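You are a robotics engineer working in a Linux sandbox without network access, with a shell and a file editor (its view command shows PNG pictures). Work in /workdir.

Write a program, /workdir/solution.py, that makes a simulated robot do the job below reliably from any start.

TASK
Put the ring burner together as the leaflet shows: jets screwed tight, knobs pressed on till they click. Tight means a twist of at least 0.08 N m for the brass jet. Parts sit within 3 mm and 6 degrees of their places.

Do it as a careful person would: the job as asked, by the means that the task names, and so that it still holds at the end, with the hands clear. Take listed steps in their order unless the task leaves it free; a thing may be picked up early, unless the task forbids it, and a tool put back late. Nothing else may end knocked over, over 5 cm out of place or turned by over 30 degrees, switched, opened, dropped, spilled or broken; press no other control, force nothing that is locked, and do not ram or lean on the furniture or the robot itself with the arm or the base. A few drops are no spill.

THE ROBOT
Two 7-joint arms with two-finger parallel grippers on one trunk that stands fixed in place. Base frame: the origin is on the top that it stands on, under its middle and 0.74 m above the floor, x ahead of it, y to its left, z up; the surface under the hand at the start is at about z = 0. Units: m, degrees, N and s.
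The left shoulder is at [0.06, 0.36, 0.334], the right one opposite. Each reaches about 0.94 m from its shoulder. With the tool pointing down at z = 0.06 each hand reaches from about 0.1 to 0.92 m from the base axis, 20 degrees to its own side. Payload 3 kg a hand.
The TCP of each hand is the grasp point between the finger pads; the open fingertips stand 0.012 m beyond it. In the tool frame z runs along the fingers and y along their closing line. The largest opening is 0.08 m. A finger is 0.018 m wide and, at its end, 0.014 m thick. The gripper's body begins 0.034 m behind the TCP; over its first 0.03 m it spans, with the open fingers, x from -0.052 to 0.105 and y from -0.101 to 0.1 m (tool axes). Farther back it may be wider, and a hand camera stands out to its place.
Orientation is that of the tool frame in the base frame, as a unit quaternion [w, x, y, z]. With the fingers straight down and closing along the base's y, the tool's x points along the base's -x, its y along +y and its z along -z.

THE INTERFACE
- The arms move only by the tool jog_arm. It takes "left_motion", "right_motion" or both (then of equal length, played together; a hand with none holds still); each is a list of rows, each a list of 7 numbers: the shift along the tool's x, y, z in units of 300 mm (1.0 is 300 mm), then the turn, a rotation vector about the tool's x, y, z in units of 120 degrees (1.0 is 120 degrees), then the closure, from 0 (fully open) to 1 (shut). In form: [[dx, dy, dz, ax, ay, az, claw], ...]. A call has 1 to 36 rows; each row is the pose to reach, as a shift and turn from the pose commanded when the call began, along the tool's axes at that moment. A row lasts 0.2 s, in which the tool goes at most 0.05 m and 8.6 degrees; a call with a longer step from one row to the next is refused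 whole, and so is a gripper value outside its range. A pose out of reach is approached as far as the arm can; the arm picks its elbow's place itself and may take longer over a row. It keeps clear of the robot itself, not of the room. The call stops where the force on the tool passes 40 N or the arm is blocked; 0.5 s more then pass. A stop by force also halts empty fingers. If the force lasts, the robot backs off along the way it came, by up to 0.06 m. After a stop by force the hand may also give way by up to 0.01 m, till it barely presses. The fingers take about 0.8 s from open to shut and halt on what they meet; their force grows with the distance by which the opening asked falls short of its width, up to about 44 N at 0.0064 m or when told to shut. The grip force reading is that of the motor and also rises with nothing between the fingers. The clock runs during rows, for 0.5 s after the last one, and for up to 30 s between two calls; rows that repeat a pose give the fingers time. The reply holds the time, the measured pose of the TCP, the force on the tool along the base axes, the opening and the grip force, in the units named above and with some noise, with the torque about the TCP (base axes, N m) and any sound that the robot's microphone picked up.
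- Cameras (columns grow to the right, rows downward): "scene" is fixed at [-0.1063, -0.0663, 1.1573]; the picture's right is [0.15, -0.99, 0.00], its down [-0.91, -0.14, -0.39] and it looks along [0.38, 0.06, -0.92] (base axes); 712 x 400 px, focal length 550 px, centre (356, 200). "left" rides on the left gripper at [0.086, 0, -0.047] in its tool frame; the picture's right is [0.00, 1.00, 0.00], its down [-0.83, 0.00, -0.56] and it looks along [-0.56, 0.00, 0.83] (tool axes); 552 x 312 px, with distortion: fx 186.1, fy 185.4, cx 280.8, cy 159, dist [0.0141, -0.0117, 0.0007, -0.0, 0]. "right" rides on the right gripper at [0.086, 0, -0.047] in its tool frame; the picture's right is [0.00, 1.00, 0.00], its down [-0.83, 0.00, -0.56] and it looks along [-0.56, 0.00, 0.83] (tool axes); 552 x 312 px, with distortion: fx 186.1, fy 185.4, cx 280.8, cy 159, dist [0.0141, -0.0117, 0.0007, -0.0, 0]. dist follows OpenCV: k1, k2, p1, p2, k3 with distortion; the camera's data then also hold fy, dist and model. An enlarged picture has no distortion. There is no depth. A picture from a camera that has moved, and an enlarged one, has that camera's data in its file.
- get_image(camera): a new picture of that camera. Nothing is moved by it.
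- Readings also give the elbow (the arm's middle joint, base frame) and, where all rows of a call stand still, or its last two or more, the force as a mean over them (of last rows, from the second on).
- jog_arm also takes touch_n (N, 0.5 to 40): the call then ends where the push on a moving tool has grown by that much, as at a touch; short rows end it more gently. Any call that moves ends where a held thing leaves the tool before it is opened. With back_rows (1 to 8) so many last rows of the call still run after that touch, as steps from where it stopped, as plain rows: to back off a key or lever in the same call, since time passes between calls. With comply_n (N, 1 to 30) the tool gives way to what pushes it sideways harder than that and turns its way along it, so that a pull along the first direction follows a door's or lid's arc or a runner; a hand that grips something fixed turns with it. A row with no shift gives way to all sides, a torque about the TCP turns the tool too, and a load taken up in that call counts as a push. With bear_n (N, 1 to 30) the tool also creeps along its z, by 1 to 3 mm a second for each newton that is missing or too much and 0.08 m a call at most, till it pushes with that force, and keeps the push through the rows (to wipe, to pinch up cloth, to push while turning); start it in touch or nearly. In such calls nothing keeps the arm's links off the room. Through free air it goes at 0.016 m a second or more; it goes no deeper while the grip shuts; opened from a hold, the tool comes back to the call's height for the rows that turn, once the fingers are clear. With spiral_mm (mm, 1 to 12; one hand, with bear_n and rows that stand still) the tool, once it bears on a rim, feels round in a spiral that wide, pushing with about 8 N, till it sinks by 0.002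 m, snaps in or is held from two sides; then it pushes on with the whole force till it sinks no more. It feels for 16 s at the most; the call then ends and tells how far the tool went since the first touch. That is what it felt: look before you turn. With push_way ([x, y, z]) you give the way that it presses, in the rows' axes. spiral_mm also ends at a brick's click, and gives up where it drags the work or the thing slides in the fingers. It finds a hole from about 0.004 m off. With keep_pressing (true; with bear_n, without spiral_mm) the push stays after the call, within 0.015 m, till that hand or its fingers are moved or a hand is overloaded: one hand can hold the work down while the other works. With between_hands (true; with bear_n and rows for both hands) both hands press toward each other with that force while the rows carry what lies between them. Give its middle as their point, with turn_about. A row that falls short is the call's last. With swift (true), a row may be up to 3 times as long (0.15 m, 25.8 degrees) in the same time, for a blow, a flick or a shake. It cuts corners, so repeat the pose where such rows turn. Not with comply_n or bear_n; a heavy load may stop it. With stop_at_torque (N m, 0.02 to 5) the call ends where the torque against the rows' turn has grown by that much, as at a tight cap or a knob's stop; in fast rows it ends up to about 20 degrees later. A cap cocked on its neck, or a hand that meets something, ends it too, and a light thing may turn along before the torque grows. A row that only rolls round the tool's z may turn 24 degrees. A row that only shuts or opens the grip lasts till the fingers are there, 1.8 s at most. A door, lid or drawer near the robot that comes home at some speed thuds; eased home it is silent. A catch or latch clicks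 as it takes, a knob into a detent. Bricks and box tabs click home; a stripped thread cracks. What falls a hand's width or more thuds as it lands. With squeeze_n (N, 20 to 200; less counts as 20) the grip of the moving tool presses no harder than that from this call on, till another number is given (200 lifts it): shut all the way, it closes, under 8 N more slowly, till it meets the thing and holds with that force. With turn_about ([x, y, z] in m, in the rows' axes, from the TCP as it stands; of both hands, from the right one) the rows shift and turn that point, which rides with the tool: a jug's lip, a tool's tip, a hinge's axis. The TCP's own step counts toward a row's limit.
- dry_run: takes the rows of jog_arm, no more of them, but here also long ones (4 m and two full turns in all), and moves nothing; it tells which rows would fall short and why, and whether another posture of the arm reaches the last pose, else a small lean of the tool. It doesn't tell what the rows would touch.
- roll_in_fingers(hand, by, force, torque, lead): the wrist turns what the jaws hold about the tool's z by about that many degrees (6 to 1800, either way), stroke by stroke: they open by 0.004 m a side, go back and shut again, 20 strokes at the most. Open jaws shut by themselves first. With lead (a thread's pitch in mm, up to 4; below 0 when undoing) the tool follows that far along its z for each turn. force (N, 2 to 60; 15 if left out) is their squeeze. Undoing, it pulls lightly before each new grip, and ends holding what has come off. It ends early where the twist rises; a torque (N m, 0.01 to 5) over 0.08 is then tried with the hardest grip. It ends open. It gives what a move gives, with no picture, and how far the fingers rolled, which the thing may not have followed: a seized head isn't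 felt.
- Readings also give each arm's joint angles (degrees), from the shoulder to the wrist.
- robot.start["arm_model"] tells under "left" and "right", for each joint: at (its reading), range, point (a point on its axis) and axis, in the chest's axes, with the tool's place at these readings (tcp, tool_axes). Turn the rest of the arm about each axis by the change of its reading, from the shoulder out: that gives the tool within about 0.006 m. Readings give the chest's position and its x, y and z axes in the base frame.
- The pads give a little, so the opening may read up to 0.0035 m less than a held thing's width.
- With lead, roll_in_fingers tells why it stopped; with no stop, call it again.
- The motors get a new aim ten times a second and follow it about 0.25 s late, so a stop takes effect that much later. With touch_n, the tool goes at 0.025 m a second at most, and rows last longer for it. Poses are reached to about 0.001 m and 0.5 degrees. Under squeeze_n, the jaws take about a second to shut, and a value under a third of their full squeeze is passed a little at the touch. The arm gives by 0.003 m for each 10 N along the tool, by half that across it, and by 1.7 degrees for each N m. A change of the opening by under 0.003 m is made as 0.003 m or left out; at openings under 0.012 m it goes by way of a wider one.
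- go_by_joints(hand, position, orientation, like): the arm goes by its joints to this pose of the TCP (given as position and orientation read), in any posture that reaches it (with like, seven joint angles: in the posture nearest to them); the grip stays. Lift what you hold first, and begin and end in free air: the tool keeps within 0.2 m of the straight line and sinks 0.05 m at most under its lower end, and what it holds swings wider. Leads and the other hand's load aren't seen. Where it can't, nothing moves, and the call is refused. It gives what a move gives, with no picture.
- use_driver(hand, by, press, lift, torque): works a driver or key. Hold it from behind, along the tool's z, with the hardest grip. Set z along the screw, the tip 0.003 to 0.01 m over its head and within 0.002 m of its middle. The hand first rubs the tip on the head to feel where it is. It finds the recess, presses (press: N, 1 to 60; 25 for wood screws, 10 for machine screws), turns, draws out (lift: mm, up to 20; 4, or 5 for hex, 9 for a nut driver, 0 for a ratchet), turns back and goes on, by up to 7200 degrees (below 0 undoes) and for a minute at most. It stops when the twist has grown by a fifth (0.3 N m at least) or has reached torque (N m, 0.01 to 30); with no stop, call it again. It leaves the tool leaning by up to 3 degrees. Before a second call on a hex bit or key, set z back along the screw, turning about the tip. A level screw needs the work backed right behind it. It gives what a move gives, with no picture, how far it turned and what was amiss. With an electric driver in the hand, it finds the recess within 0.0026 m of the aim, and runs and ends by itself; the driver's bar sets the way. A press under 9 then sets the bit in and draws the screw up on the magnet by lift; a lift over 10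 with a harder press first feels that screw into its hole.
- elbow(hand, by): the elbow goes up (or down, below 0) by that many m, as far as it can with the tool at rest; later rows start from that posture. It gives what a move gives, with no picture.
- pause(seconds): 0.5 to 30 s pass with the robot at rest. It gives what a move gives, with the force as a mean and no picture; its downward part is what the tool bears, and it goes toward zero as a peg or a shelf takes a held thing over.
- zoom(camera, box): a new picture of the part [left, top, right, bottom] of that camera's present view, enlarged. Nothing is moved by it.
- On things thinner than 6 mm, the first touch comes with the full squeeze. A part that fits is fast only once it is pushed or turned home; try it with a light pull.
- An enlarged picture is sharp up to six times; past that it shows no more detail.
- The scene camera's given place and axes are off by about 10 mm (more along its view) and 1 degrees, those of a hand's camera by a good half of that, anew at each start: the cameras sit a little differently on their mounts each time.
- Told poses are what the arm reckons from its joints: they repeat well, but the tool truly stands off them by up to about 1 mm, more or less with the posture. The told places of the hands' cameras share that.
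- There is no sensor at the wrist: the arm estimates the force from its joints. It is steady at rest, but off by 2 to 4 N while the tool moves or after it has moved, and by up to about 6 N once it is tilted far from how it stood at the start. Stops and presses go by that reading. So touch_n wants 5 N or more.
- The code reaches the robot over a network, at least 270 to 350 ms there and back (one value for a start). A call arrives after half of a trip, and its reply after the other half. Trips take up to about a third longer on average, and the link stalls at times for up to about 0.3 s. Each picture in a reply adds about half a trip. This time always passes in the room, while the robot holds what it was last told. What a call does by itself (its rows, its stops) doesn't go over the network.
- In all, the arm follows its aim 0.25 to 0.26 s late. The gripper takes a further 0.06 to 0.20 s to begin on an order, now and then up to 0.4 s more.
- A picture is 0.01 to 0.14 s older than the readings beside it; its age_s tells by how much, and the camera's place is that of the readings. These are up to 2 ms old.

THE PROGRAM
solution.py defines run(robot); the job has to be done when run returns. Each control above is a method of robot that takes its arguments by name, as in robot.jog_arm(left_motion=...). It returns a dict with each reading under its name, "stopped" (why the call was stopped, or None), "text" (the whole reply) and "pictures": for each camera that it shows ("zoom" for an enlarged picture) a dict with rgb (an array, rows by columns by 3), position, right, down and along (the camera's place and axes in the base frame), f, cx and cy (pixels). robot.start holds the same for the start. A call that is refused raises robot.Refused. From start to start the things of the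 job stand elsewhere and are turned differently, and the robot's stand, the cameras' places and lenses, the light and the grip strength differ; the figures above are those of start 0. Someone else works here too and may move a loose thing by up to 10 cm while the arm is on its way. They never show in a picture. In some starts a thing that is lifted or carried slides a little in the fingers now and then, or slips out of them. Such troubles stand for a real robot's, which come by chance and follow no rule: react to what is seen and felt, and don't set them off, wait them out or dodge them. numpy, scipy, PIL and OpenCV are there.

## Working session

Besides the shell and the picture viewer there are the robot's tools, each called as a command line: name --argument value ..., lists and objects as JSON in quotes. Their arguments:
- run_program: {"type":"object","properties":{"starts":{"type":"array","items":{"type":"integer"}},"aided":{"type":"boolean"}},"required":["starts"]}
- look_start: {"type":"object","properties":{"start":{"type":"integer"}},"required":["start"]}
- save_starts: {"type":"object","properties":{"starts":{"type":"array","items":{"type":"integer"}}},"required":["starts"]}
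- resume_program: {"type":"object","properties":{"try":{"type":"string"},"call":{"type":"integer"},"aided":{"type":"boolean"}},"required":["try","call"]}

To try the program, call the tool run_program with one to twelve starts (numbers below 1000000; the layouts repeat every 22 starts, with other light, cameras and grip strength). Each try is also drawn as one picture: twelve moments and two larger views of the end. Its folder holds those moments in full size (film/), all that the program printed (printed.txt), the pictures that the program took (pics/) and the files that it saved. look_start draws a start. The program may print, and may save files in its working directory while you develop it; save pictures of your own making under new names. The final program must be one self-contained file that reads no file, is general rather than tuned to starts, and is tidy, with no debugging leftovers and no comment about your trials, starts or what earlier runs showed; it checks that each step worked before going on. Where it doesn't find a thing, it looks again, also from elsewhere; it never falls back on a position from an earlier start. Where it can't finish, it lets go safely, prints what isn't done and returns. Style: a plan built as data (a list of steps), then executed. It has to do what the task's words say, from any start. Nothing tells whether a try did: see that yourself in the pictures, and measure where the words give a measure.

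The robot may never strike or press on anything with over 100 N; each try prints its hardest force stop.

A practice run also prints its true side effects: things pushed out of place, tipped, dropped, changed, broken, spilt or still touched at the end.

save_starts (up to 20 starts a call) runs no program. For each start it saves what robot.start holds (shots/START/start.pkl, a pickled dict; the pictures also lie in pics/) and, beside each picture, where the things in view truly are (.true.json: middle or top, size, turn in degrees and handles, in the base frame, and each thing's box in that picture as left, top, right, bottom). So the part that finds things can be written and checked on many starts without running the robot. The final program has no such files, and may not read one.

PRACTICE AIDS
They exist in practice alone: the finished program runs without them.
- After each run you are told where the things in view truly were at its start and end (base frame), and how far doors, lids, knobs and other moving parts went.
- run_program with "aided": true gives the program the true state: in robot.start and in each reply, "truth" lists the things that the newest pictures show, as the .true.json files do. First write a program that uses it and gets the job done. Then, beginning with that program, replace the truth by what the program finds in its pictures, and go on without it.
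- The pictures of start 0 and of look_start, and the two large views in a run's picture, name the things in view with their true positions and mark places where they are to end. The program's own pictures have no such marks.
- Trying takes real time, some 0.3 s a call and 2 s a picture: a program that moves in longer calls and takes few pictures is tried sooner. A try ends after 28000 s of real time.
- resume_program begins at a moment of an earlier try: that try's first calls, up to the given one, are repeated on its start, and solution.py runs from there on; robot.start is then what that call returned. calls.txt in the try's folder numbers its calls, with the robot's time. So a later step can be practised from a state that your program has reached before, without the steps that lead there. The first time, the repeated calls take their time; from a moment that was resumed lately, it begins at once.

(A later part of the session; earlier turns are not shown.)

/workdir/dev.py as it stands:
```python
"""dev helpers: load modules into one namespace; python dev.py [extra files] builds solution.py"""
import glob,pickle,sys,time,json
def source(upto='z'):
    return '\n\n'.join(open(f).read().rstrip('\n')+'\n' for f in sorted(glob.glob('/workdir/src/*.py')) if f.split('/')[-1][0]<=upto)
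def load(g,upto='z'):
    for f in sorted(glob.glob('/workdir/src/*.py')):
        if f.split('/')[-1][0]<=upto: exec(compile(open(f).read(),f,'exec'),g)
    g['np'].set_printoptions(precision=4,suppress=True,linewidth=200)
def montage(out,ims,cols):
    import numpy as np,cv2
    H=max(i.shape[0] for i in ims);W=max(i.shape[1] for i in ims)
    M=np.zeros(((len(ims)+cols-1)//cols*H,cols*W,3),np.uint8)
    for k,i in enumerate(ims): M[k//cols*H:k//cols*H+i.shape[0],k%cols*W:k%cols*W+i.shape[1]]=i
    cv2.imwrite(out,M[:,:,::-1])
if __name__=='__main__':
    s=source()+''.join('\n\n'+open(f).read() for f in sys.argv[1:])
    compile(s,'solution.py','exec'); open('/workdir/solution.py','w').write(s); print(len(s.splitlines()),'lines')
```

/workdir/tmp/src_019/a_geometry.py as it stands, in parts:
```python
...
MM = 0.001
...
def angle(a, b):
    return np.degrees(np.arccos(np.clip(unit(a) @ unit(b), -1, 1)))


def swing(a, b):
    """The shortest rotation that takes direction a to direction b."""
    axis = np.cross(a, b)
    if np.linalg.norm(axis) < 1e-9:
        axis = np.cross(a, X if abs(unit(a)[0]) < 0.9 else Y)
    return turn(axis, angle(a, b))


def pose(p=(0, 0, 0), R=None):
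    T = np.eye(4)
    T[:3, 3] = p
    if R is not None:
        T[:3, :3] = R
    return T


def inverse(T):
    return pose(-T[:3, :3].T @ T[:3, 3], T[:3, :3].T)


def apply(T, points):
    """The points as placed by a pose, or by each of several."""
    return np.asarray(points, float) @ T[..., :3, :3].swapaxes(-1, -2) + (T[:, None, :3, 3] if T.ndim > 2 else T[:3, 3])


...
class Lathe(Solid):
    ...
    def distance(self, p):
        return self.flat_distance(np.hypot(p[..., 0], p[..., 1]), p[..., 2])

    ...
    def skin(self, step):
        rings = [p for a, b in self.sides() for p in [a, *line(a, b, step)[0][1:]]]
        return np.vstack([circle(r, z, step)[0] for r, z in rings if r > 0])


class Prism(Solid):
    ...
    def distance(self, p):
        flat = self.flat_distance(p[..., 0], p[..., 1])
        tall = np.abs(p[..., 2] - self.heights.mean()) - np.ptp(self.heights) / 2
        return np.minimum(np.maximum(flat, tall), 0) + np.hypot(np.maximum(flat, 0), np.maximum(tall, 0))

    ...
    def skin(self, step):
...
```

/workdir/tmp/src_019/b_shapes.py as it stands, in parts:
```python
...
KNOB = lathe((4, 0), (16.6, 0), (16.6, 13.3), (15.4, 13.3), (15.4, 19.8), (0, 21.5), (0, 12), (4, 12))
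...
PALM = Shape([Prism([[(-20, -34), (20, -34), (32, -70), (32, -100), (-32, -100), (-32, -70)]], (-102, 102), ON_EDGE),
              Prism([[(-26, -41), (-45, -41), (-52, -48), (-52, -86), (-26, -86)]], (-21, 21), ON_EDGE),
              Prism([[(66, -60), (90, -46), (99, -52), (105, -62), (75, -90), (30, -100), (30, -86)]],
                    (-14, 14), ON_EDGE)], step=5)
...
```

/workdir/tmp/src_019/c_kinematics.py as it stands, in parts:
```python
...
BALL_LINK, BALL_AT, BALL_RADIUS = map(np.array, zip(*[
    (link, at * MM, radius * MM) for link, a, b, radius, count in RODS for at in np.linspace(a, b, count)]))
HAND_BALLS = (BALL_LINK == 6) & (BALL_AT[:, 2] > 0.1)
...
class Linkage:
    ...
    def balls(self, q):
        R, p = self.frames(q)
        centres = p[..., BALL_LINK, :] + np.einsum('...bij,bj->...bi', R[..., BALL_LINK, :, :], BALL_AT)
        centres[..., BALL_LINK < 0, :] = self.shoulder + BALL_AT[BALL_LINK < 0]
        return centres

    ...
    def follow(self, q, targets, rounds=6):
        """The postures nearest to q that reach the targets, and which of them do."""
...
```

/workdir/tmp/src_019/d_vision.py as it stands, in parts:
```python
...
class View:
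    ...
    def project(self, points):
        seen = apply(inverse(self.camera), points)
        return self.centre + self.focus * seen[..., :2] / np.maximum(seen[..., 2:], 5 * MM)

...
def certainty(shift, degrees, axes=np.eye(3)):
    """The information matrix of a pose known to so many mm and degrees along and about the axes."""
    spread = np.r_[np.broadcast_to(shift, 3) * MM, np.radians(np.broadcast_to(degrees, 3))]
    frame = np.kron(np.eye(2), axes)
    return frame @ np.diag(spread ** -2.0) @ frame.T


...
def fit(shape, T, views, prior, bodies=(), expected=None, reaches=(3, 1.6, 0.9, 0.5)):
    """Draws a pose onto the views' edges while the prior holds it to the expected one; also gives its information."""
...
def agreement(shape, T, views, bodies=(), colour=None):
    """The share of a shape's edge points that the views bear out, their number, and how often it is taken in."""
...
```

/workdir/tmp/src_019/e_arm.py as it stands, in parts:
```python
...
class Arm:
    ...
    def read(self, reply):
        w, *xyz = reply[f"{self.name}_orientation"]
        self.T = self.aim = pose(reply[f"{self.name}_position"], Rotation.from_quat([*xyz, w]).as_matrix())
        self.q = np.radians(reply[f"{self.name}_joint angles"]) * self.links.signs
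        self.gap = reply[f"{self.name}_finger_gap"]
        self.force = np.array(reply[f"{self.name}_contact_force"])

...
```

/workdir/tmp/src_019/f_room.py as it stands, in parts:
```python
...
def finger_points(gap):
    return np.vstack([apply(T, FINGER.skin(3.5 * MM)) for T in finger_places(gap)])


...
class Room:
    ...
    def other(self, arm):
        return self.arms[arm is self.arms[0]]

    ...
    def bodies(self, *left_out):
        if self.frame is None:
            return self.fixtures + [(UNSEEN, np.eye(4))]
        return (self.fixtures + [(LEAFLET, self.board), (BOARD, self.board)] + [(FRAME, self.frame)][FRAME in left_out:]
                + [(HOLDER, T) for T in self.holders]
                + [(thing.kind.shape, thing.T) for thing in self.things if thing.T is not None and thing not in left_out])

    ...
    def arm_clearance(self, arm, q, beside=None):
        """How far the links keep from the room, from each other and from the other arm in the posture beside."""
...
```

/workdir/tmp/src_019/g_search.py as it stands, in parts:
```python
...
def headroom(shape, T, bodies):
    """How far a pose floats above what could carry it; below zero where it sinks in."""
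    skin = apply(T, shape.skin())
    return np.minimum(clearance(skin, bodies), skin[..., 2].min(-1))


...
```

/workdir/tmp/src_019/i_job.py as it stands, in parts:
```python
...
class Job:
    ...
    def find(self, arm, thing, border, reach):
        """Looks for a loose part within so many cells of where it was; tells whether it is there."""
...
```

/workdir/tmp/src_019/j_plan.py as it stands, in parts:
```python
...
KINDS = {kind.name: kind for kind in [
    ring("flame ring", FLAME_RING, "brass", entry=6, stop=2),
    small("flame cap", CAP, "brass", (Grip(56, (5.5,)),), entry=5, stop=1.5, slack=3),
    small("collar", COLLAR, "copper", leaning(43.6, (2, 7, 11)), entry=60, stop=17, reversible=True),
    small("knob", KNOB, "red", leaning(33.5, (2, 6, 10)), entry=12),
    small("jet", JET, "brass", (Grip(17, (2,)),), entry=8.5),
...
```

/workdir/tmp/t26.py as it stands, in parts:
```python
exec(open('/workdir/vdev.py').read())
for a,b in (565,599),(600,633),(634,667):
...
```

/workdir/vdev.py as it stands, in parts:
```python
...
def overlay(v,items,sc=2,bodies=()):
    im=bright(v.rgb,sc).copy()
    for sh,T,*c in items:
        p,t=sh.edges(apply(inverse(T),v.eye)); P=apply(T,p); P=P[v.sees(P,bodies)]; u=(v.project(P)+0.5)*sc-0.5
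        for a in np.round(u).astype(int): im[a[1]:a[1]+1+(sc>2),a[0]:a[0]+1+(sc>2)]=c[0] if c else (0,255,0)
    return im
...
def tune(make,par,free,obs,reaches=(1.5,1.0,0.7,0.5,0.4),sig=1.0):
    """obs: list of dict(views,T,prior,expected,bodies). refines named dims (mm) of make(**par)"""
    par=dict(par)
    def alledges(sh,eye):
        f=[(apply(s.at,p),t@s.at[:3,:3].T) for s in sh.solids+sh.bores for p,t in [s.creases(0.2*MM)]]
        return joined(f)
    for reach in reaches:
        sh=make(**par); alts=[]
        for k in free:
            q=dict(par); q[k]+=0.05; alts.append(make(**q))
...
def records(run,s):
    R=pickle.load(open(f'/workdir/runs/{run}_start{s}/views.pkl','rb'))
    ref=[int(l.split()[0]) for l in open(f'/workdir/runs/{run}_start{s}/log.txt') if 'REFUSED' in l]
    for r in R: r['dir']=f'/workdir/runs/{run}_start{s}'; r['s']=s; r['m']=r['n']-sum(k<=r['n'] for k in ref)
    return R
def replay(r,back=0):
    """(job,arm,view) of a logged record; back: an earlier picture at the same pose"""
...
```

View /workdir/tmp/v.png

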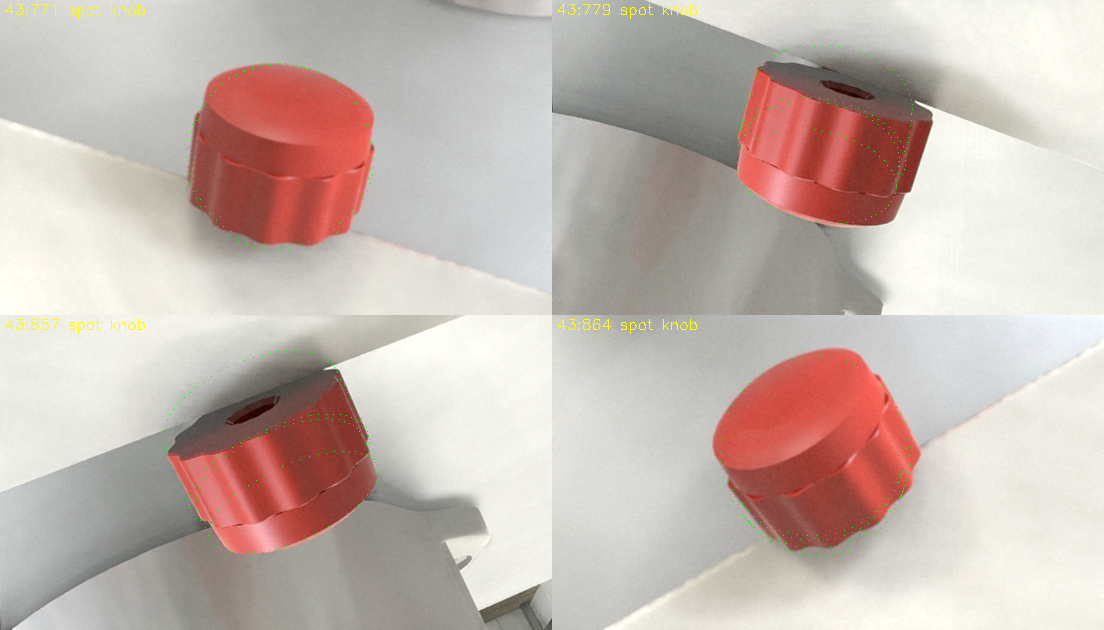

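```bash
cd /workdir && cat > tmp/t36.py <<'EOF'
exec(open('/workdir/vdev.py').read())
import os; exec(os.environ.get('SET',''))
run,s=sys.argv[1],int(sys.argv[2]); ns=list(map(int,sys.argv[3].split(',')))
_settle=settle; ims=[]
def settle(kind,guess,views,bodies):
    g,share=_settle(kind,guess,views,bodies); h=headroom(kind.shape,g.T,bodies); a=agreement(kind.shape,g.T,views,bodies,kind.colour)
    print(f'   from {guess.T[:3,3].round(3)} t{angle(guess.T[:3,2],Z):.0f} s{guess.score:.1f} -> {g.T[:3,3].round(4)} ax{g.T[:3,2].round(2)} t{angle(g.T[:3,2],Z):.0f} score {g.score:.1f} share {share:.2f} head {h*1000:.1f} agr {a[0]:.2f}/{a[1]:.0f}')
    return g,share
R=records(run,s)
for n in ns:
    r=[x for x in R if x['n']==n and x['tag']=='spot'][0]; job,arm,v=replay(r); kind=KINDS[r['kind']]
    th=[t for t in job.room.things if t.kind is kind and t.T is not None and np.allclose(t.T,r['pose'])][0]
    if len(sys.argv)>4: th.T=pickle.load(open(f'data/found{s%22}.pkl','rb'))[kind.name][int(sys.argv[4])]
    arm.look=lambda *a: v
    print(n,'expected',th.T[:3,3].round(4),th.T[:3,2].round(2)); print(job.find(arm,th,12,1),th.T[:3,3].round(4),th.T[:3,2].round(2))
    im=overlay(v,[(kind.shape,th.T)],1); 
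    for e in np.round(v.edgels).astype(int): im[e[1],e[0]]=(0,0,255)
    ims.append(im)
dev.montage('tmp/v.png',ims,2)
EOF
export OMP_NUM_THREADS=1 OPENBLAS_NUM_THREADS=1; python tmp/t36.py 019 43 771,779,857,864 1
```

```text
771 expected [ 0.1784 -0.3896  0.0091] [0.26 0.33 0.91]
   from [ 0.182 -0.385  0.016] t20 s7.0 -> [ 0.1799 -0.383   0.0148] ax[ 0.42 -0.09  0.9 ] t25 score 2.3 share 0.30 head -2.2 agr 0.30/77
   from [ 0.185 -0.385  0.01 ] t0 s7.0 -> [ 0.1861 -0.3846  0.0109] ax[-0.  0.  1.] t0 score 2.9 share 0.32 head 0.9 agr 0.32/82
   from [ 0.18  -0.39   0.006] t20 s5.5 -> [ 0.182  -0.3896  0.0148] ax[0.29 0.32 0.9 ] t25 score 1.8 share 0.23 head -2.0 agr 0.23/83
   from [ 0.192 -0.383  0.016] t20 s5.3 -> [ 0.186  -0.3838  0.0108] ax[-0.   -0.04  1.  ] t2 score 2.4 share 0.30 head 0.2 agr 0.30/82
   from [ 0.18  -0.38   0.006] t20 s5.2 -> [ 0.181  -0.3798  0.0152] ax[ 0.35 -0.3   0.89] t28 score 2.1 share 0.26 head -1.8 agr 0.26/83
   from [ 0.187 -0.39   0.016] t20 s5.1 -> [ 0.182  -0.3896  0.0148] ax[0.29 0.32 0.9 ] t25 score 1.9 share 0.24 head -2.1 agr 0.24/83
   from [ 0.184 -0.385  0.006] t20 s5.0 -> [ 0.1892 -0.3835  0.0102] ax[-0.5  -0.09  0.86] t31 score 2.7 share 0.34 head 0.4 agr 0.34/79
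   from [ 0.178 -0.39   0.009] t25 s0.0 -> [ 0.1814 -0.3921  0.0181] ax[0.37 0.54 0.76] t41 score 2.3 share 0.26 head -1.8 agr 0.26/83
True [ 0.1861 -0.3846  0.0109] [-0.  0.  1.]
779 expected [ 0.1784 -0.3896  0.0091] [0.26 0.33 0.91]
   from [ 0.165 -0.392  0.017] t90 s5.0 -> [ 0.1677 -0.3901  0.017 ] ax[0.98 0.21 0.02] t89 score 2.0 share 0.23 head 0.4 agr 0.23/77
   from [ 0.181 -0.388  0.027] t90 s4.2 -> [ 0.1854 -0.392   0.0252] ax[0.7  0.7  0.11] t84 score 0.9 share 0.10 head -0.1 agr 0.10/83
   from [ 0.17  -0.389  0.   ] t0 s4.0 -> [ 0.17   -0.3889  0.0008] ax[-0.  0.  1.] t0 score 1.2 share 0.15 head 0.8 agr 0.15/66
   from [ 0.177 -0.389  0.006] t20 s4.0 -> [ 0.1731 -0.3883  0.005 ] ax[0.17 0.08 0.98] t11 score 1.7 share 0.24 head 0.0 agr 0.24/72
   from [ 0.19  -0.383  0.017] t90 s3.9 -> [ 0.1875 -0.3846  0.0173] ax[-0.96 -0.28  0.05] t87 score 1.4 share 0.18 head 0.0 agr 0.18/63
   from [ 0.177 -0.382  0.027] t90 s3.7 -> [ 0.1763 -0.3806  0.0252] ax[ 0.99 -0.1   0.01] t89 score 1.1 share 0.12 head 0.1 agr 0.12/83
   from [ 0.172 -0.404  0.017] t90 s3.6 -> [ 0.1601 -0.4038  0.0175] ax[0.69 0.72 0.02] t89 score 0.6 share 0.07 head 0.9 agr 0.07/84
   from [ 0.178 -0.39   0.009] t25 s0.0 -> [ 0.1651 -0.3944  0.0109] ax[0.56 0.37 0.75] t42 score 1.3 share 0.14 head -0.2 agr 0.14/85
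True [ 0.1677 -0.3901  0.017 ] [0.98 0.21 0.02]
857 expected [ 0.1784 -0.3896  0.0091] [0.26 0.33 0.91]
   from [ 0.182 -0.383  0.027] t90 s4.1 -> [ 0.1764 -0.3801  0.0273] ax[ 0.95 -0.27 -0.15] t99 score 1.0 share 0.12 head -0.9 agr 0.12/79
   from [ 0.17  -0.386  0.017] t90 s4.1 -> [ 0.174  -0.3874  0.0195] ax[0.97 0.17 0.14] t82 score 1.9 share 0.21 head -3.0 agr 0.21/80
   from [ 0.173 -0.386  0.006] t20 s3.9 -> [ 0.1851 -0.3852  0.0135] ax[ 0.22 -0.07  0.97] t13 score 1.2 share 0.16 head -0.3 agr 0.16/78
   from [ 0.189 -0.385  0.017] t90 s3.7 -> [ 0.1897 -0.385   0.0163] ax[-0.98 -0.16  0.13] t83 score 1.7 share 0.22 head -0.2 agr 0.22/61
   from [ 0.199 -0.383  0.01 ] t0 s3.6 -> [ 0.1985 -0.3826  0.0094] ax[-0.  0.  1.] t0 score 1.4 share 0.18 head -0.7 agr 0.18/66
   from [ 0.188 -0.385  0.016] t20 s3.3 -> [ 0.19   -0.3848  0.0117] ax[ 0.03 -0.08  1.  ] t5 score 1.6 share 0.21 head 0.3 agr 0.21/74
   from [ 0.188 -0.391  0.027] t90 s3.1 -> [ 0.1781 -0.391   0.0247] ax[0.92 0.39 0.04] t87 score 0.8 share 0.09 head -0.8 agr 0.09/83
   from [ 0.178 -0.39   0.009] t25 s0.0 -> [ 0.185  -0.3852  0.0134] ax[ 0.22 -0.07  0.97] t13 score 1.5 share 0.18 head -0.4 agr 0.18/79
True [ 0.174  -0.3874  0.0195] [0.97 0.17 0.14]
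864 expected [ 0.1784 -0.3896  0.0091] [0.26 0.33 0.91]
   from [ 0.182 -0.381  0.016] t20 s7.0 -> [ 0.1806 -0.3801  0.0168] ax[ 0.36 -0.33  0.87] t29 score 2.3 share 0.29 head -1.2 agr 0.29/82
   from [ 0.185 -0.385  0.01 ] t0 s6.9 -> [ 0.1845 -0.3849  0.0091] ax[-0.  0.  1.] t0 score 2.3 share 0.26 head -0.9 agr 0.26/80
   from [ 0.182 -0.389  0.016] t20 s6.9 -> [ 0.1826 -0.3884  0.0138] ax[0.21 0.18 0.96] t16 score 3.0 share 0.39 head -0.9 agr 0.39/81
   from [ 0.189 -0.383  0.016] t20 s5.3 -> [ 0.1873 -0.3839  0.0116] ax[-0.15 -0.11  0.98] t11 score 2.9 share 0.36 head 0.3 agr 0.36/84
   from [ 0.179 -0.38   0.006] t20 s5.3 -> [ 0.1822 -0.3807  0.0151] ax[ 0.25 -0.29  0.92] t23 score 2.9 share 0.37 head -1.3 agr 0.37/79
   from [ 0.184 -0.385  0.006] t20 s5.2 -> [ 0.189  -0.3839  0.0101] ax[-0.51 -0.1   0.86] t31 score 2.5 share 0.33 head 0.0 agr 0.33/80
   from [ 0.184 -0.383  0.   ] t0 s5.1 -> [ 0.1813 -0.3853  0.0001] ax[-0.  0.  1.] t0 score 0.0 share 0.00 head -5.3 agr 0.16/70
   from [ 0.178 -0.39   0.009] t25 s0.0 -> [ 0.1806 -0.3927  0.0179] ax[0.36 0.49 0.79] t37 score 2.4 share 0.27 head -1.0 agr 0.27/82
True [ 0.1826 -0.3884  0.0138] [0.21 0.18 0.96]
```

View /workdir/tmp/v.png

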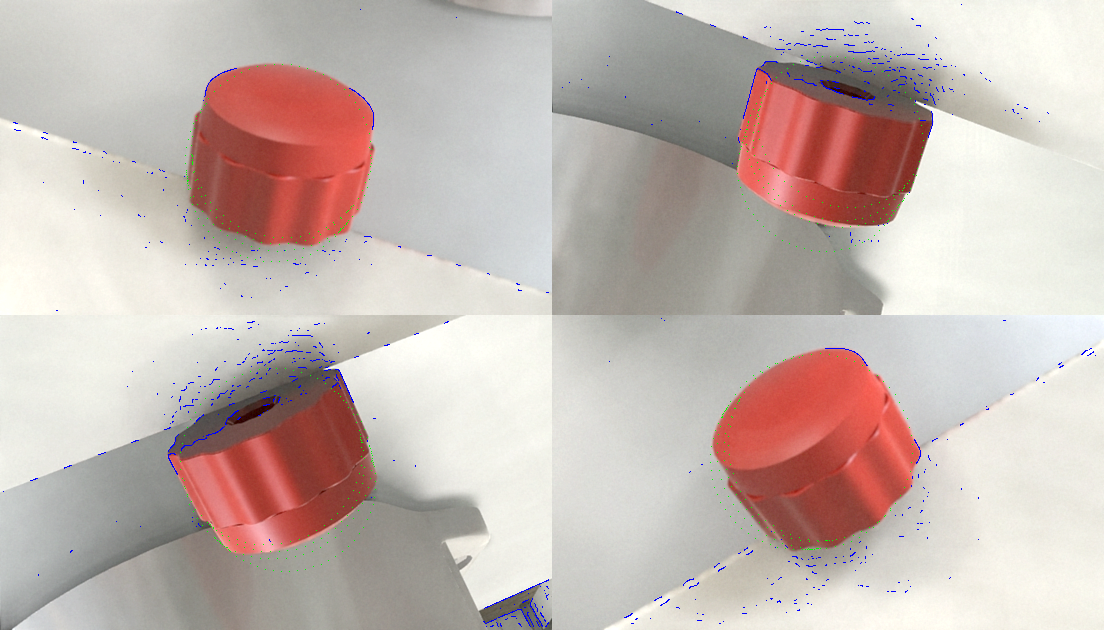

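```bash
cd /workdir && cat > tmp/t37.py <<'EOF'
exec(open('/workdir/vdev.py').read())
R=records('019',43); ims=[]; V=[]
for n in (771,779,857,864):
    r=[x for x in R if x['n']==n and x['tag']=='spot'][0]; job,arm,v=replay(r); V.append(v)
T=pose((0.189,-0.3837,0.010),swing(Z,np.array([-.51,0,.86])))
T=fit(KNOB,T,V,certainty(5,8),reaches=(3,2,1.5,1,.7))[0]; print(T[:3,3],T[:3,2],angle(T[:3,2],Z))
for v in V:
    U=fit(KNOB,T,[v],certainty(1,1),reaches=(2,1.5,1,.7))[0]; print(U[:3,3],U[:3,2],agreement(KNOB,U,[v]))
    im=overlay(v,[(KNOB,U)],2)
    for e,w in zip(np.round((v.edgels+.5)*2-.5).astype(int),v.weights): im[e[1],e[0]]=(0,0,255) if w>.5 else (0,255,255)
    c=(v.project(apply(U,KNOB.middle))*2).astype(int); ims.append(im[max(c[1]-250,0):c[1]+250,c[0]-280:c[0]+280])
dev.montage('tmp/v.png',ims,2)
EOF
python tmp/t37.py
```

```text
[ 0.1881 -0.3831  0.0079] [-0.4722 -0.1501  0.8686] 29.701419626664908
[ 0.1891 -0.3833  0.01  ] [-0.4974 -0.1081  0.8608] (np.float64(0.33652397420802854), np.float64(81.12572305337571), np.float64(1.0))
[ 0.1842 -0.3852  0.0054] [-0.4834 -0.1171  0.8675] (np.float64(0.22642338038675738), np.float64(51.88517341872956), np.float64(1.0))
[ 0.1925 -0.3844  0.0082] [-0.5518 -0.1029  0.8276] (np.float64(0.2929596134643366), np.float64(60.5806588022035), np.float64(1.0))
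[ 0.1888 -0.3838  0.0099] [-0.4971 -0.1118  0.8604] (np.float64(0.33045776412853173), np.float64(80.8533707339314), np.float64(1.0))
```

View /workdir/tmp/v.png

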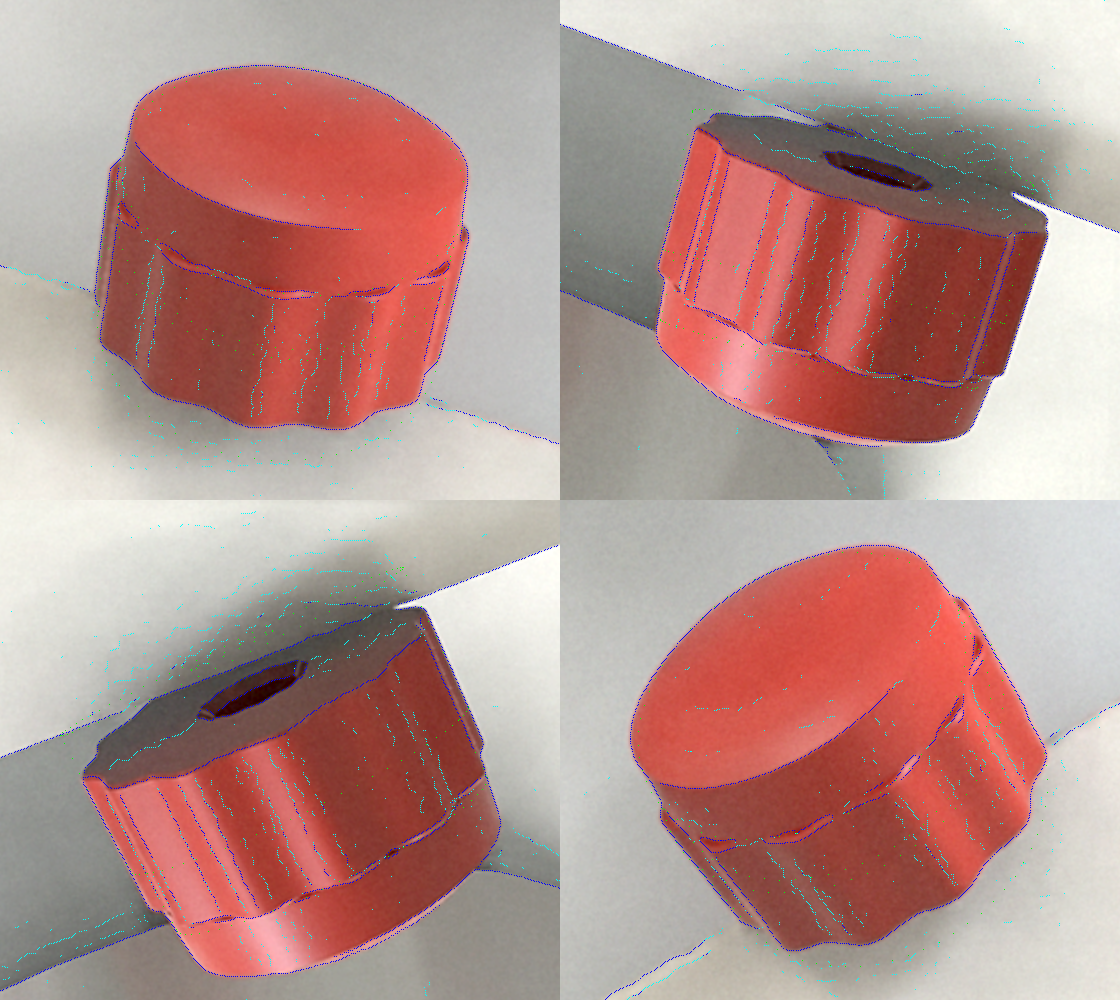

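```bash
cd /workdir && sed -i 's/^T=pose.*/T=pose((0.188,-0.3837,0.012),swing(Z,np.array([-.72,0,.69])))/; s/certainty(5,8),reaches=(3,2,1.5,1,.7)/certainty(5,15),reaches=(5,3,2,1.5,1,.7)/' tmp/t37.py && python tmp/t37.py
```

```text
[ 0.1891 -0.384   0.0112] [-0.6798 -0.0941  0.7273] 43.33817430529607
[ 0.1894 -0.3836  0.0119] [-0.6831 -0.1072  0.7224] (np.float64(0.6627212008802887), np.float64(74.41749884221278), np.float64(1.0))
[ 0.1908 -0.3843  0.0119] [-0.6842 -0.1147  0.7202] (np.float64(0.7146349480006746), np.float64(60.86701475283924), np.float64(1.0))
[ 0.19   -0.3849  0.0118] [-0.6544 -0.1106  0.748 ] (np.float64(0.7462337635685541), np.float64(61.23886568435927), np.float64(1.0))
[ 0.1893 -0.3839  0.0117] [-0.6853 -0.1032  0.7209] (np.float64(0.6381400075882052), np.float64(76.41701612366477), np.float64(1.0))
```

```bash
cd /workdir && cat > tmp/t38.py <<'EOF'
exec(open('/workdir/vdev.py').read())
def show(run,s,n,final):
    r=[x for x in records(run,s) if x['n']==n and x['tag']=='spot'][0]; job,arm,v=replay(r); room=job.room
    T=pose(np.array(final)*MM,r['T'][:3,:3]); K=inverse(T)@r['pose']
    print(s,n,'axis in tool',(apply(K,[(0,0,0),(0,0,.0133),(0,0,.0198)])*1000).round(1).tolist())
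    names={id(v):k for k,v in globals().items() if isinstance(v,Shape)}
    q=arm.links.follow(arm.q[None],T[None])[0][0]; B=arm.links.balls(q)
    for sh,U in room.bodies():
        P=np.vstack([PALM.skin(4*MM),finger_points(arm.gap)]); d=sh.distance(apply(inverse(U)@T,P)); db=sh.distance(apply(inverse(U),B))-BALL_RADIUS; db[(BALL_LINK<1)|HAND_BALLS]=1
        if min(d.min(),db.min())<0.02: print('  ',names[id(sh)],U[:3,3].round(3),'hand',round(d.min()*1000,1),(P[d.argmin()]*1000).round(),'link',round(db.min()*1000,1),BALL_LINK[db.argmin()],BALL_AT[db.argmin()])
    print('  arm clear',room.arm_clearance(arm,q[None],room.other(arm).q))
show('019',36,723,(169.3,-274.1,35.0))
show('019',33,612,(169.3,-271.7,67.6))
EOF
python tmp/t38.py; W=170 ./lg 019 33 617 640
```

```text
36 723 axis in tool [[8.9, -0.5, 30.3], [0.9, -0.4, 19.7], [-3.0, -0.3, 14.6]]
   BOARD [ 0.38  -0.235  0.01 ] hand 8.4 [ 99. -14. -52.] link 86.0 6 [0.    0.    0.075]
   FRAME [ 0.38  -0.235  0.01 ] hand 5.2 [ 92.  14. -47.] link 66.3 6 [0.    0.    0.075]
   KNOB [ 0.237 -0.269  0.046] hand 4.8 [ 20.  63. -34.] link 73.9 6 [0.    0.    0.075]
   KNOB [ 0.176 -0.286  0.006] hand 4.2 [ -3. -19.  12.] link 90.7 6 [0.    0.    0.075]
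  arm clear [0.0319]
33 612 axis in tool [[21.2, -0.3, 64.0], [16.8, -0.3, 51.5], [14.6, -0.3, 45.3]]
   FLAME_RING [ 0.381 -0.235  0.097] hand 9.7 [100. -14. -66.] link 71.0 6 [0.    0.    0.075]
   BURNER_RING [ 0.38  -0.234  0.085] hand 4.4 [105. -14. -62.] link 73.0 6 [0.    0.    0.075]
  arm clear [0.0109]
617 1357.8 . jog_ l 2 (171.0 -270.0 74.4) t21 F [-5, 0, -2] g43.7 
617 1357.8 ! the fingers did not get round the knob
617 1357.8 ! the fingers did not get round the knob
617 1357.8 < cpu fit_part 10
617 1357.8 > fit_part right knob
617 1357.8 = plan left cost 14.9 final (175.4 -267.1 27.1) tilt -15 gap 38 q [-55, 37, -23, 111, -1, 31, 78]
617 1357.8 < cpu taking 9
618 1370.1 . jog_ l 6 (172.2 -271.5 186.1) t21 F [-2, 1, -1] g43.7 
619 1371.3 . jog_ l 1 (172.1 -271.4 185.9) t21 F [-2, 0, -1] g38.7 
620 1373.1 . go_b l (175.4 -267.4 183.4) t15 F [-2, -1, -1] g38.7 q51,26,28,111,4,41,-76 off2 
621 1375.5 . jog_ l 8 (175.6 -267.5 82.0) t15 F [-2, 1, 0] g38.7 
622 1375.5 = spot (167.9 -271.1 0.5) t0.3 
622 1375.5 > grasp
623 1378.0 . jog_ l 1 (175.6 -267.4 82.1) t15 F [-2, 1, 0] g38.7 
625 1381.3 . jog_ l 11 {'touch_n': 10} (175.6 -267.4 27.4) t15 F [0, 0, -1] g38.7 
626 1382.6 . jog_ l 1 (175.4 -267.4 27.3) t14 F [-2, 0, 1] g29.5 
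627 1384.6 . jog_ l 6 (175.5 -266.9 62.4) t14 F [-2, 0, -2] g29.5 
627 1384.6 > bring right knob
627 1384.6 > set_down
628 1384.6 = held (-1.8 -0.2 28.0) [-13.3 0.2 -55.7] 
629 1389.1 . jog_ l 7 (175.5 -266.3 197.6) t14 F [-2, 0, -1] g29.5 
630 1391.3 . go_b l (302.4 -72.0 196.7) t13 F [-2, -1, 0] g29.5 q26,0,34,144,18,27,-56 off4 
631 1394.1 . jog_ l 10 (301.1 -72.1 67.4) t13 F [-2, 0, 0] g29.5 
632 1394.1 = held (-1.6 0.0 28.2) [-13. -0. -55.8] 
633 1397.1 . jog_ l 6 {'touch_n': 10} (301.7 -71.9 40.1) t13 F [-3, 0, 1] g29.5 
634 1398.8 . jog_ l 4 {'touch_n': 10} (302.0 -72.1 37.9) t13 F [-2, 1, 4] g29.5 
634 1398.8 > let_go
635 1400.0 . jog_ l 1 (302.0 -72.1 36.8) t13 F [-1, 0, 2] g45.6 
636 1401.6 . jog_ l 4 (303.4 -67.0 58.1) t13 F [-2, -1, 1] g45.6 
637 1403.3 . jog_ l 4 (303.2 -67.1 98.1) t13 F [-3, 1, -3] g45.6 
638 1403.3 = spot (300.0 -78.9 10.5) t0.2 
638 1403.3 = plan left cost 8.3 final (299.9 -79.0 28.5) tilt -0 gap 44 q [-62, 19, 1, 137, 0, 24, -17]
639 1408.0 . jog_ l 5 (302.9 -67.3 184.1) t13 F [-1, 1, 0] g45.6 
640 1409.5 . jog_ l 1 (302.8 -67.3 183.8) t13 F [-1, 1, 0] g42.5 
```

```bash
cd /workdir && W=200 ./sec 019 42 "right knob" 120 | grep -v "follow_fr\|frame moved\|frame share"
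```

```text
709 1600.1 > fit_part right knob
709 1600.1 = plan left cost 10.2 final (175.6 -180.2 22.2) tilt 1 gap 44 q [-49, 27, -26, 131, 63, 21, 9]
710 1610.9 . go_b r (547.7 -339.3 350.1) t3 F [2, 2, -1] g17.1 q21,-13,-18,131,-4,59,-102 off2 
711 1614.3 . go_b r (251.4 -838.3 292.5) t2 F [1, 0, -1] g17.1 q10,-15,-77,128,-14,56,-1 off2 
712 1615.6 . jog_ l 1 (251.9 838.8 292.2) t2 F [-1, -2, -1] g44.1 
713 1618.0 . go_b l (550.8 435.0 306.1) t5 F [-1, -1, 0] g44.1 q32,-11,-39,133,-14,53,-7 off1 
714 1620.9 . go_b l (532.1 50.5 249.4) t20 F [-1, 1, 0] g44.1 q39,6,-2,126,-27,44,-19 off1 
715 1623.4 . go_b l (180.8 -249.4 191.1) t16 F [0, -1, 0] g44.1 q43,23,38,119,-41,36,-30 off1 
716 1626.5 . jog_ l 11 (165.7 -168.9 75.0) t16 F [0, -2, -1] g44.1 
717 1626.5 = spot (181.6 -181.0 6.8) t22.3 
717 1626.5 > grasp
718 1630.2 . jog_ l 1 (166.5 -168.7 74.7) t15 F [0, -1, 0] g44.1 
720 1634.5 . jog_ l 11 {'touch_n': 10} (176.2 -179.7 21.5) t15 F [-1, -2, 0] g44.1 
721 1635.9 . jog_ l 1 (176.3 -179.7 21.5) t15 F [-1, -2, 0] g32.2 
722 1638.2 . jog_ l 6 (176.5 -179.8 57.3) t15 F [-1, 0, -1] g32.2 
722 1638.2 > bring right knob
723 1641.2 . jog_ l 9 (196.7 -270.7 191.3) t15 F [-1, 0, 1] g32.2 
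724 1644.1 . go_b l (287.4 -128.7 173.9) t14 F [0, -1, -1] g32.2 q57,10,9,134,-27,30,38 off2 
725 1646.1 . go_b l (245.9 -93.0 186.2) t15 F [-1, -1, 0] g32.2 q60,1,9,144,-26,28,76 off7 
726 1648.6 . jog_ l 8 (235.8 -68.2 95.4) t15 F [-2, -1, 0] g32.2 
727 1648.6 = held (1.8 -0.0 14.6) [-11.9 0.1 -56. ] 
729 1648.6 = seat off (1.0 -0.3 -0.8)
730 1652.1 . jog_ l 1 (237.0 -68.6 93.5) t12 F [-1, -2, 0] g32.2 
732 1654.2 . jog_ l 4 (236.8 -68.2 75.0) t12 F [-1, -1, 0] g32.2 
732 1654.2 > lower right knob
733 1657.7 . jog_ l 13 {'bear_n': 10, 'push_way': [0.21, -0.0, 0.98]} (235.9 -69.1 66.7) t12 F [-4, 4, 9] g31.3 
734 1660.8 . jog_ l 11 {'bear_n': 20, 'push_way': [0.21, 0.0, 0.98]} (235.9 -69.2 66.5) t12 F [-5, 9, 22] g31.0 
735 1663.9 . jog_ l 11 {'bear_n': 30, 'push_way': [0.21, 0.0, 0.98]} (235.9 -69.3 66.3) t13 F [-6, 9, 29] g31.0 
736 1666.2 . jog_ l 10 (235.9 -69.3 66.2) t13 F [-1, -1, -1] g31.0 stopped in row 7 (left hand): the force on the tool passed its limit at 42 N stopped in row 7 (left hand): the force on the tool pass
737 1669.4 . jog_ l 11 {'bear_n': 6, 'push_way': [0.22, 0.01, 0.98]} (235.9 -69.3 65.9) t13 F [-1, 1, 4] g31.0
737 1669.4 > let_go
738 1671.3 . jog_ l 1 (235.9 -69.3 65.9) t13 F [0, -2, -1] g41.2
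739 1673.0 . jog_ l 4 (231.6 -67.6 85.2) t13 F [-2, 0, 0] g41.2
740 1674.9 . jog_ l 5 (230.8 -68.4 127.3) t13 F [-1, -1, -1] g41.2
740 1674.9 ! the right knob did not click
740 1674.9 < cpu fit_part 9
740 1674.9 > fit_part right knob
740 1674.9 = plan left cost 6.9 final (237.2 -69.7 65.3) tilt -1 gap 44 q [-37, 10, -29, 145, 12, 26, -92]
741 1677.3 . jog_ l 4 (244.7 -106.1 183.6) t13 F [-2, 0, -1] g41.2
742 1678.9 . jog_ l 1 (244.5 -106.1 183.1) t13 F [-2, 0, 0] g44.1
743 1680.8 . go_b l (236.9 -68.9 183.1) t1 F [0, 0, 0] g44.1 q61,0,6,145,0,35,84 off26
744 1682.8 . jog_ l 5 (236.9 -69.1 120.8) t1 F [0, -1, -1] g44.1
745 1682.8 = spot (236.6 -69.3 48.7) t0.5 
745 1682.8 > grasp
746 1686.2 . jog_ l 1 (235.8 -68.2 117.8) t0 F [1, -2, 1] g44.1
748 1689.9 . jog_ l 12 {'touch_n': 10} (236.6 -68.8 63.1) t0 F [0, 0, 0] g44.1
749 1691.7 . jog_ l 1 (237.2 -69.0 63.4) t1 F [0, 0, 3] g32.8
749 1691.7 > lower right knob
750 1694.2 . jog_ l 8 {'bear_n': 10, 'push_way': [-0.0, 0.01, 1.0]} (237.4 -69.5 63.3) t1 F [-2, 0, 10] g32.8
751 1697.3 . jog_ l 11 {'bear_n': 20, 'push_way': [-0.01, 0.01, 1.0]} (237.4 -70.0 63.1) t1 F [-1, 3, 20] g32.8
752 1700.4 . jog_ l 11 {'bear_n': 30, 'push_way': [-0.01, 0.01, 1.0]} (237.2 -69.3 62.1) t1 F [-2, 8, 30] g32.8 heard: snap
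753 1703.5 . jog_ l 11 {'bear_n': 6, 'push_way': [-0.0, 0.01, 1.0]} (237.2 -69.3 62.1) t1 F [-1, 1, 6] g32.8
753 1703.5 > let_go
754 1705.2 . jog_ l 1 (237.2 -69.3 62.1) t1 F [-1, -1, 1] g43.8
755 1706.9 . jog_ l 4 (236.8 -68.9 82.8) t1 F [-1, -1, 0] g43.8
756 1708.6 . jog_ l 4 (236.2 -69.0 122.4) t1 F [-3, -2, -2] g43.8
756 1708.6 > check right knob
758 1708.6 = seat off (0.7 -1.1 0.6)
759 1708.6 = check (-0.2 -0.8 1.1) (236.9 -69.6 47.1) t0.2 
```

```bash
cd /workdir && W=170 ./sec 019 36 "left collar" 60 | grep -v "follow_fr\|frame moved\|frame share"; echo; W=170 ./sec 019 38 "left jet" 110 | grep -v "go_b\|follow_fr\|frame moved\|frame share" | head -50
```

```text
385 970.0 > fit_part left collar
385 970.0 = plan left cost 9.8 final (129.2 -140.7 15.5) tilt 15 gap 54 q [-56, 27, -22, 127, -2, 38, -45]
386 978.5 . jog_ r 3 (380.6 -302.1 182.2) t1 F [0, 2, 0] g50.5 
387 981.8 . go_b r (252.1 -838.7 292.6) t2 F [1, 2, -1] g50.5 q13,-17,-78,128,-17,56,1 off1 
388 984.1 . jog_ l 1 (251.7 838.7 292.2) t2 F [-1, 0, 0] g53.4 
389 987.4 . go_b l (579.6 312.9 281.8) t2 F [1, 0, 1] g53.4 q37,-1,-31,127,-3,54,21 off5 
390 990.8 . go_b l (142.8 -147.2 183.6) t15 F [-2, -1, 3] g53.4 q53,12,25,126,7,53,43 off0 
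391 993.5 . jog_ l 9 (142.2 -147.8 68.4) t15 F [1, 0, 2] g53.4 
392 993.5 = spot (127.8 -140.1 -1.5) t0.2 err (-0.2 -0.1 -1.5) true tilt 0
392 993.5 > grasp
393 996.6 . jog_ l 1 (142.7 -147.8 67.0) t15 F [-1, 0, 0] g53.4 
395 1000.0 . jog_ l 11 {'touch_n': 10} (129.6 -141.0 14.3) t15 F [0, 0, 2] g53.4 
396 1001.8 . jog_ l 1 (129.6 -140.9 14.3) t15 F [-1, 0, 1] g42.3 
397 1003.9 . jog_ l 6 (129.9 -140.4 49.3) t15 F [-1, 1, 0] g42.3 
397 1003.9 > bring left collar
397 1003.9 > set_down
398 1003.9 = held (-2.7 -0.4 15.2) [ 16. -0.1 -55. ] err (0.4 0.1 -1.1) true tilt 0
398 1003.9 ! there is no place to set the collar down
398 1003.9 ! there is no place to set the collar down
398 1003.9 < cpu fit_part 12
398 1003.9 > fit_part left collar
398 1003.9 > bring left collar
398 1003.9 > set_down
399 1003.9 = held (-2.6 -0.3 15.2) [ 15.9 -0.2 -55. ] err (0.4 0.1 -1.1) true tilt 0
399 1003.9 ! there is no place to set the collar down
399 1003.9 ! there is no place to set the collar down
400 1022.5 . jog_ l 12 {'touch_n': 10} (130.6 -140.1 108.5) t15 F [-2, 1, 0] g42.3 
400 1022.5 > set_down
401 1022.5 = held (-2.7 -0.4 14.0) [ 16. -0.2 -55. ] err (0.3 -0.8 -0.7) true tilt 0
402 1027.6 . jog_ l 4 (135.0 -163.2 184.9) t15 F [-1, 0, -1] g42.3 
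403 1030.1 . go_b l (301.1 39.6 184.7) t14 F [-1, -1, 0] g42.3 q44,-5,6,146,10,51,24 off0 
404 1033.8 . jog_ l 10 (301.4 39.7 55.6) t14 F [-1, -1, 1] g42.3 
405 1033.8 = held (-2.7 -0.3 15.3) [ 16. -0.4 -55. ] err (-0.1 -0.2 -0.9) true tilt 1
406 1037.4 . jog_ l 6 {'touch_n': 10} (301.2 39.7 29.6) t14 F [-1, 0, 1] g42.3 
407 1039.0 . jog_ l 4 {'touch_n': 10} (300.9 40.0 26.2) t14 F [-1, 0, 1] g42.3 
407 1039.0 > let_go
408 1040.3 . jog_ l 1 (300.9 40.0 26.3) t14 F [-1, 0, 2] g55.4 
409 1042.0 . jog_ l 4 (305.6 38.6 48.0) t14 F [-2, 1, 0] g55.4 
410 1044.1 . jog_ l 6 (306.1 38.6 100.8) t14 F [-2, 0, 0] g55.4 
411 1044.1 = spot (299.5 40.2 8.1) t0.3 err (-0.5 -0.8 -1.9) true tilt 0
411 1044.1 > fit_part left collar
411 1044.1 = plan left cost 4.3 final (299.5 40.2 27.1) tilt 0 gap 54 q [-52, 8, -1, 156, 0, 16, -8]
412 1048.3 . jog_ l 5 (305.6 39.0 183.7) t14 F [-2, 0, 2] g55.4 
413 1049.8 . go_b l (300.1 40.0 182.7) t0 F [0, 0, 2] g55.4 q54,-10,-1,155,0,34,7 off2 
414 1052.2 . jog_ l 8 (299.5 39.8 82.1) t0 F [-1, 2, 1] g55.4 
415 1052.2 = spot (299.5 39.9 8.6) t0.5 err (-0.5 -1.1 -1.4) true tilt 0
415 1052.2 > grasp
416 1054.9 . jog_ l 1 (299.4 39.8 82.2) t0 F [-1, 2, 3] g55.4 
418 1058.3 . jog_ l 11 {'touch_n': 10} (299.6 39.5 27.7) t0 F [-1, 0, 3] g55.4 
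419 1060.2 . jog_ l 1 (299.6 39.5 27.4) t0 F [-1, 0, 3] g42.8 
420 1062.2 . jog_ l 6 (299.1 39.8 62.6) t0 F [0, 2, 1] g42.8 
420 1062.2 > bring left collar
421 1064.7 . jog_ l 7 (299.0 39.8 189.6) t0 F [0, 0, 1] g42.8 
422 1067.0 . go_b l (380.6 -167.2 188.9) t0 F [0, 1, 1] g42.8 q56,21,3,112,-1,47,-45 off3 
423 1068.9 . jog_ l 5 (380.2 -167.3 133.7) t0 F [-1, 1, 0] g42.8 
424 1068.9 = held (-0.7 -0.3 18.1) [ 1. 0.2 -57.3] err (-1.1 -1.7 -1.4) true tilt 0
426 1068.9 = seat off (-0.6 -0.2 -0.2)
427 1073.1 . jog_ l 1 (380.6 -166.4 132.7) t1 F [0, 0, 1] g42.8 
429 1075.2 . jog_ l 4 (380.7 -166.6 114.2) t1 F [-2, 1, 1] g42.8 

204 549.0 > fit_part left jet
204 549.0 = plan none
204 549.0 ! the fingers can't get at a jet
204 549.0 > fit_part left jet
204 549.0 > take_stock
205 557.1 . jog_ r 4 (380.5 -202.8 182.7) t1 F [0, 0, 1] g26.9 
224 582.0 . jog_ r 1 (252.0 -838.2 292.0) t2 F [0, 0, -1] g80.0 
239 594.4 < cpu take_stock 66
239 594.4 = plan right cost 118.8 final (500.1 -291.1 27.0) tilt 45 gap 38 q [6, 13, -2, 153, 144, 33, 12]
240 628.5 . jog_ r 1 (419.8 -49.1 277.0) t30 F [-2, 1, -1] g37.8 
242 635.5 . jog_ r 9 (466.5 -311.2 65.0) t45 F [0, 1, -1] g37.8 
243 635.5 = spot (509.1 -299.5 18.9) t89.8 no truth near
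243 635.5 = plan none
243 635.5 ! the fingers can't get at that jet
243 635.5 < cpu fit_part 71
243 635.5 > fit_part left jet
243 635.5 = plan none
243 635.5 ! the fingers can't get at a jet
243 635.5 > fit_part left jet
243 635.5 > take_stock
244 644.9 . jog_ r 6 (466.6 -310.9 184.8) t45 F [2, 1, -1] g37.8 
264 671.5 . jog_ r 1 (252.3 -838.5 292.1) t3 F [0, -1, 0] g79.8 
279 684.8 < cpu take_stock 80
279 684.8 = plan left cost 31.8 final (476.1 -301.3 27.6) tilt -21 gap 80 q [-57, 49, -1, 91, 0, 19, 2]
284 732.1 . jog_ l 8 (466.4 -284.5 79.3) t21 F [-1, -1, 1] g80.0 
285 732.1 = spot (507.4 -299.1 19.0) t88.2 no truth near
285 732.1 > grasp
286 734.9 . jog_ l 1 (464.6 -282.8 79.9) t23 F [-2, -2, 1] g80.0 
288 738.2 . jog_ l 11 {'touch_n': 10} (474.3 -300.3 27.9) t23 F [-1, 0, 2] g80.0 
289 739.8 . jog_ l 1 (474.4 -300.2 28.0) t23 F [-1, 0, 2] g15.5 
290 741.8 . jog_ l 6 (474.6 -300.1 62.9) t23 F [-2, -1, 0] g15.5 
290 741.8 > bring left jet
290 741.8 > set_down
291 741.8 = held (-11.0 -0.4 14.5) [ 51.9 -0.2 -24.2] no truth near
292 746.2 . jog_ l 7 (474.9 -299.1 187.3) t23 F [0, -1, -1] g15.5 
295 753.5 . jog_ l 10 (347.0 77.4 59.0) t53 F [-2, 1, -2] g15.5 
296 753.5 = held (-10.2 -1.0 14.8) [ 52.2 -0. -23.7] no truth near
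297 756.5 . jog_ l 6 {'touch_n': 10} (347.0 77.2 31.9) t53 F [-2, 0, -1] g15.5 
298 758.1 . jog_ l 4 {'touch_n': 10} (347.1 77.0 30.9) t53 F [-4, 2, 6] g15.5 
298 758.1 > let_go
299 759.8 . jog_ l 1 (347.2 76.9 30.8) t53 F [-2, 0, -1] g28.6 
300 761.4 . jog_ l 4 (364.0 71.4 41.5) t53 F [-3, -1, -2] g28.6 
301 763.2 . jog_ l 5 (363.2 70.8 84.1) t53 F [-1, 1, -2] g28.6 
302 763.2 = spot (342.4 78.0 12.8) t0.1 no truth near
302 763.2 = plan left cost 3.9 final (342.4 78.0 26.8) tilt 0 gap 27 q [-45, 8, 0, 156, 0, 16, -30]
303 767.2 . jog_ l 6 (363.1 70.9 184.6) t53 F [-1, 0, -3] g28.6 
305 772.8 . jog_ l 8 (342.9 77.9 81.6) t0 F [-1, 0, 0] g28.6 
306 772.8 = spot (341.4 78.0 11.8) t0.5 no truth near
306 772.8 > grasp
307 775.4 . jog_ l 1 (341.4 77.5 81.5) t0 F [-1, 0, 0] g28.6 
```

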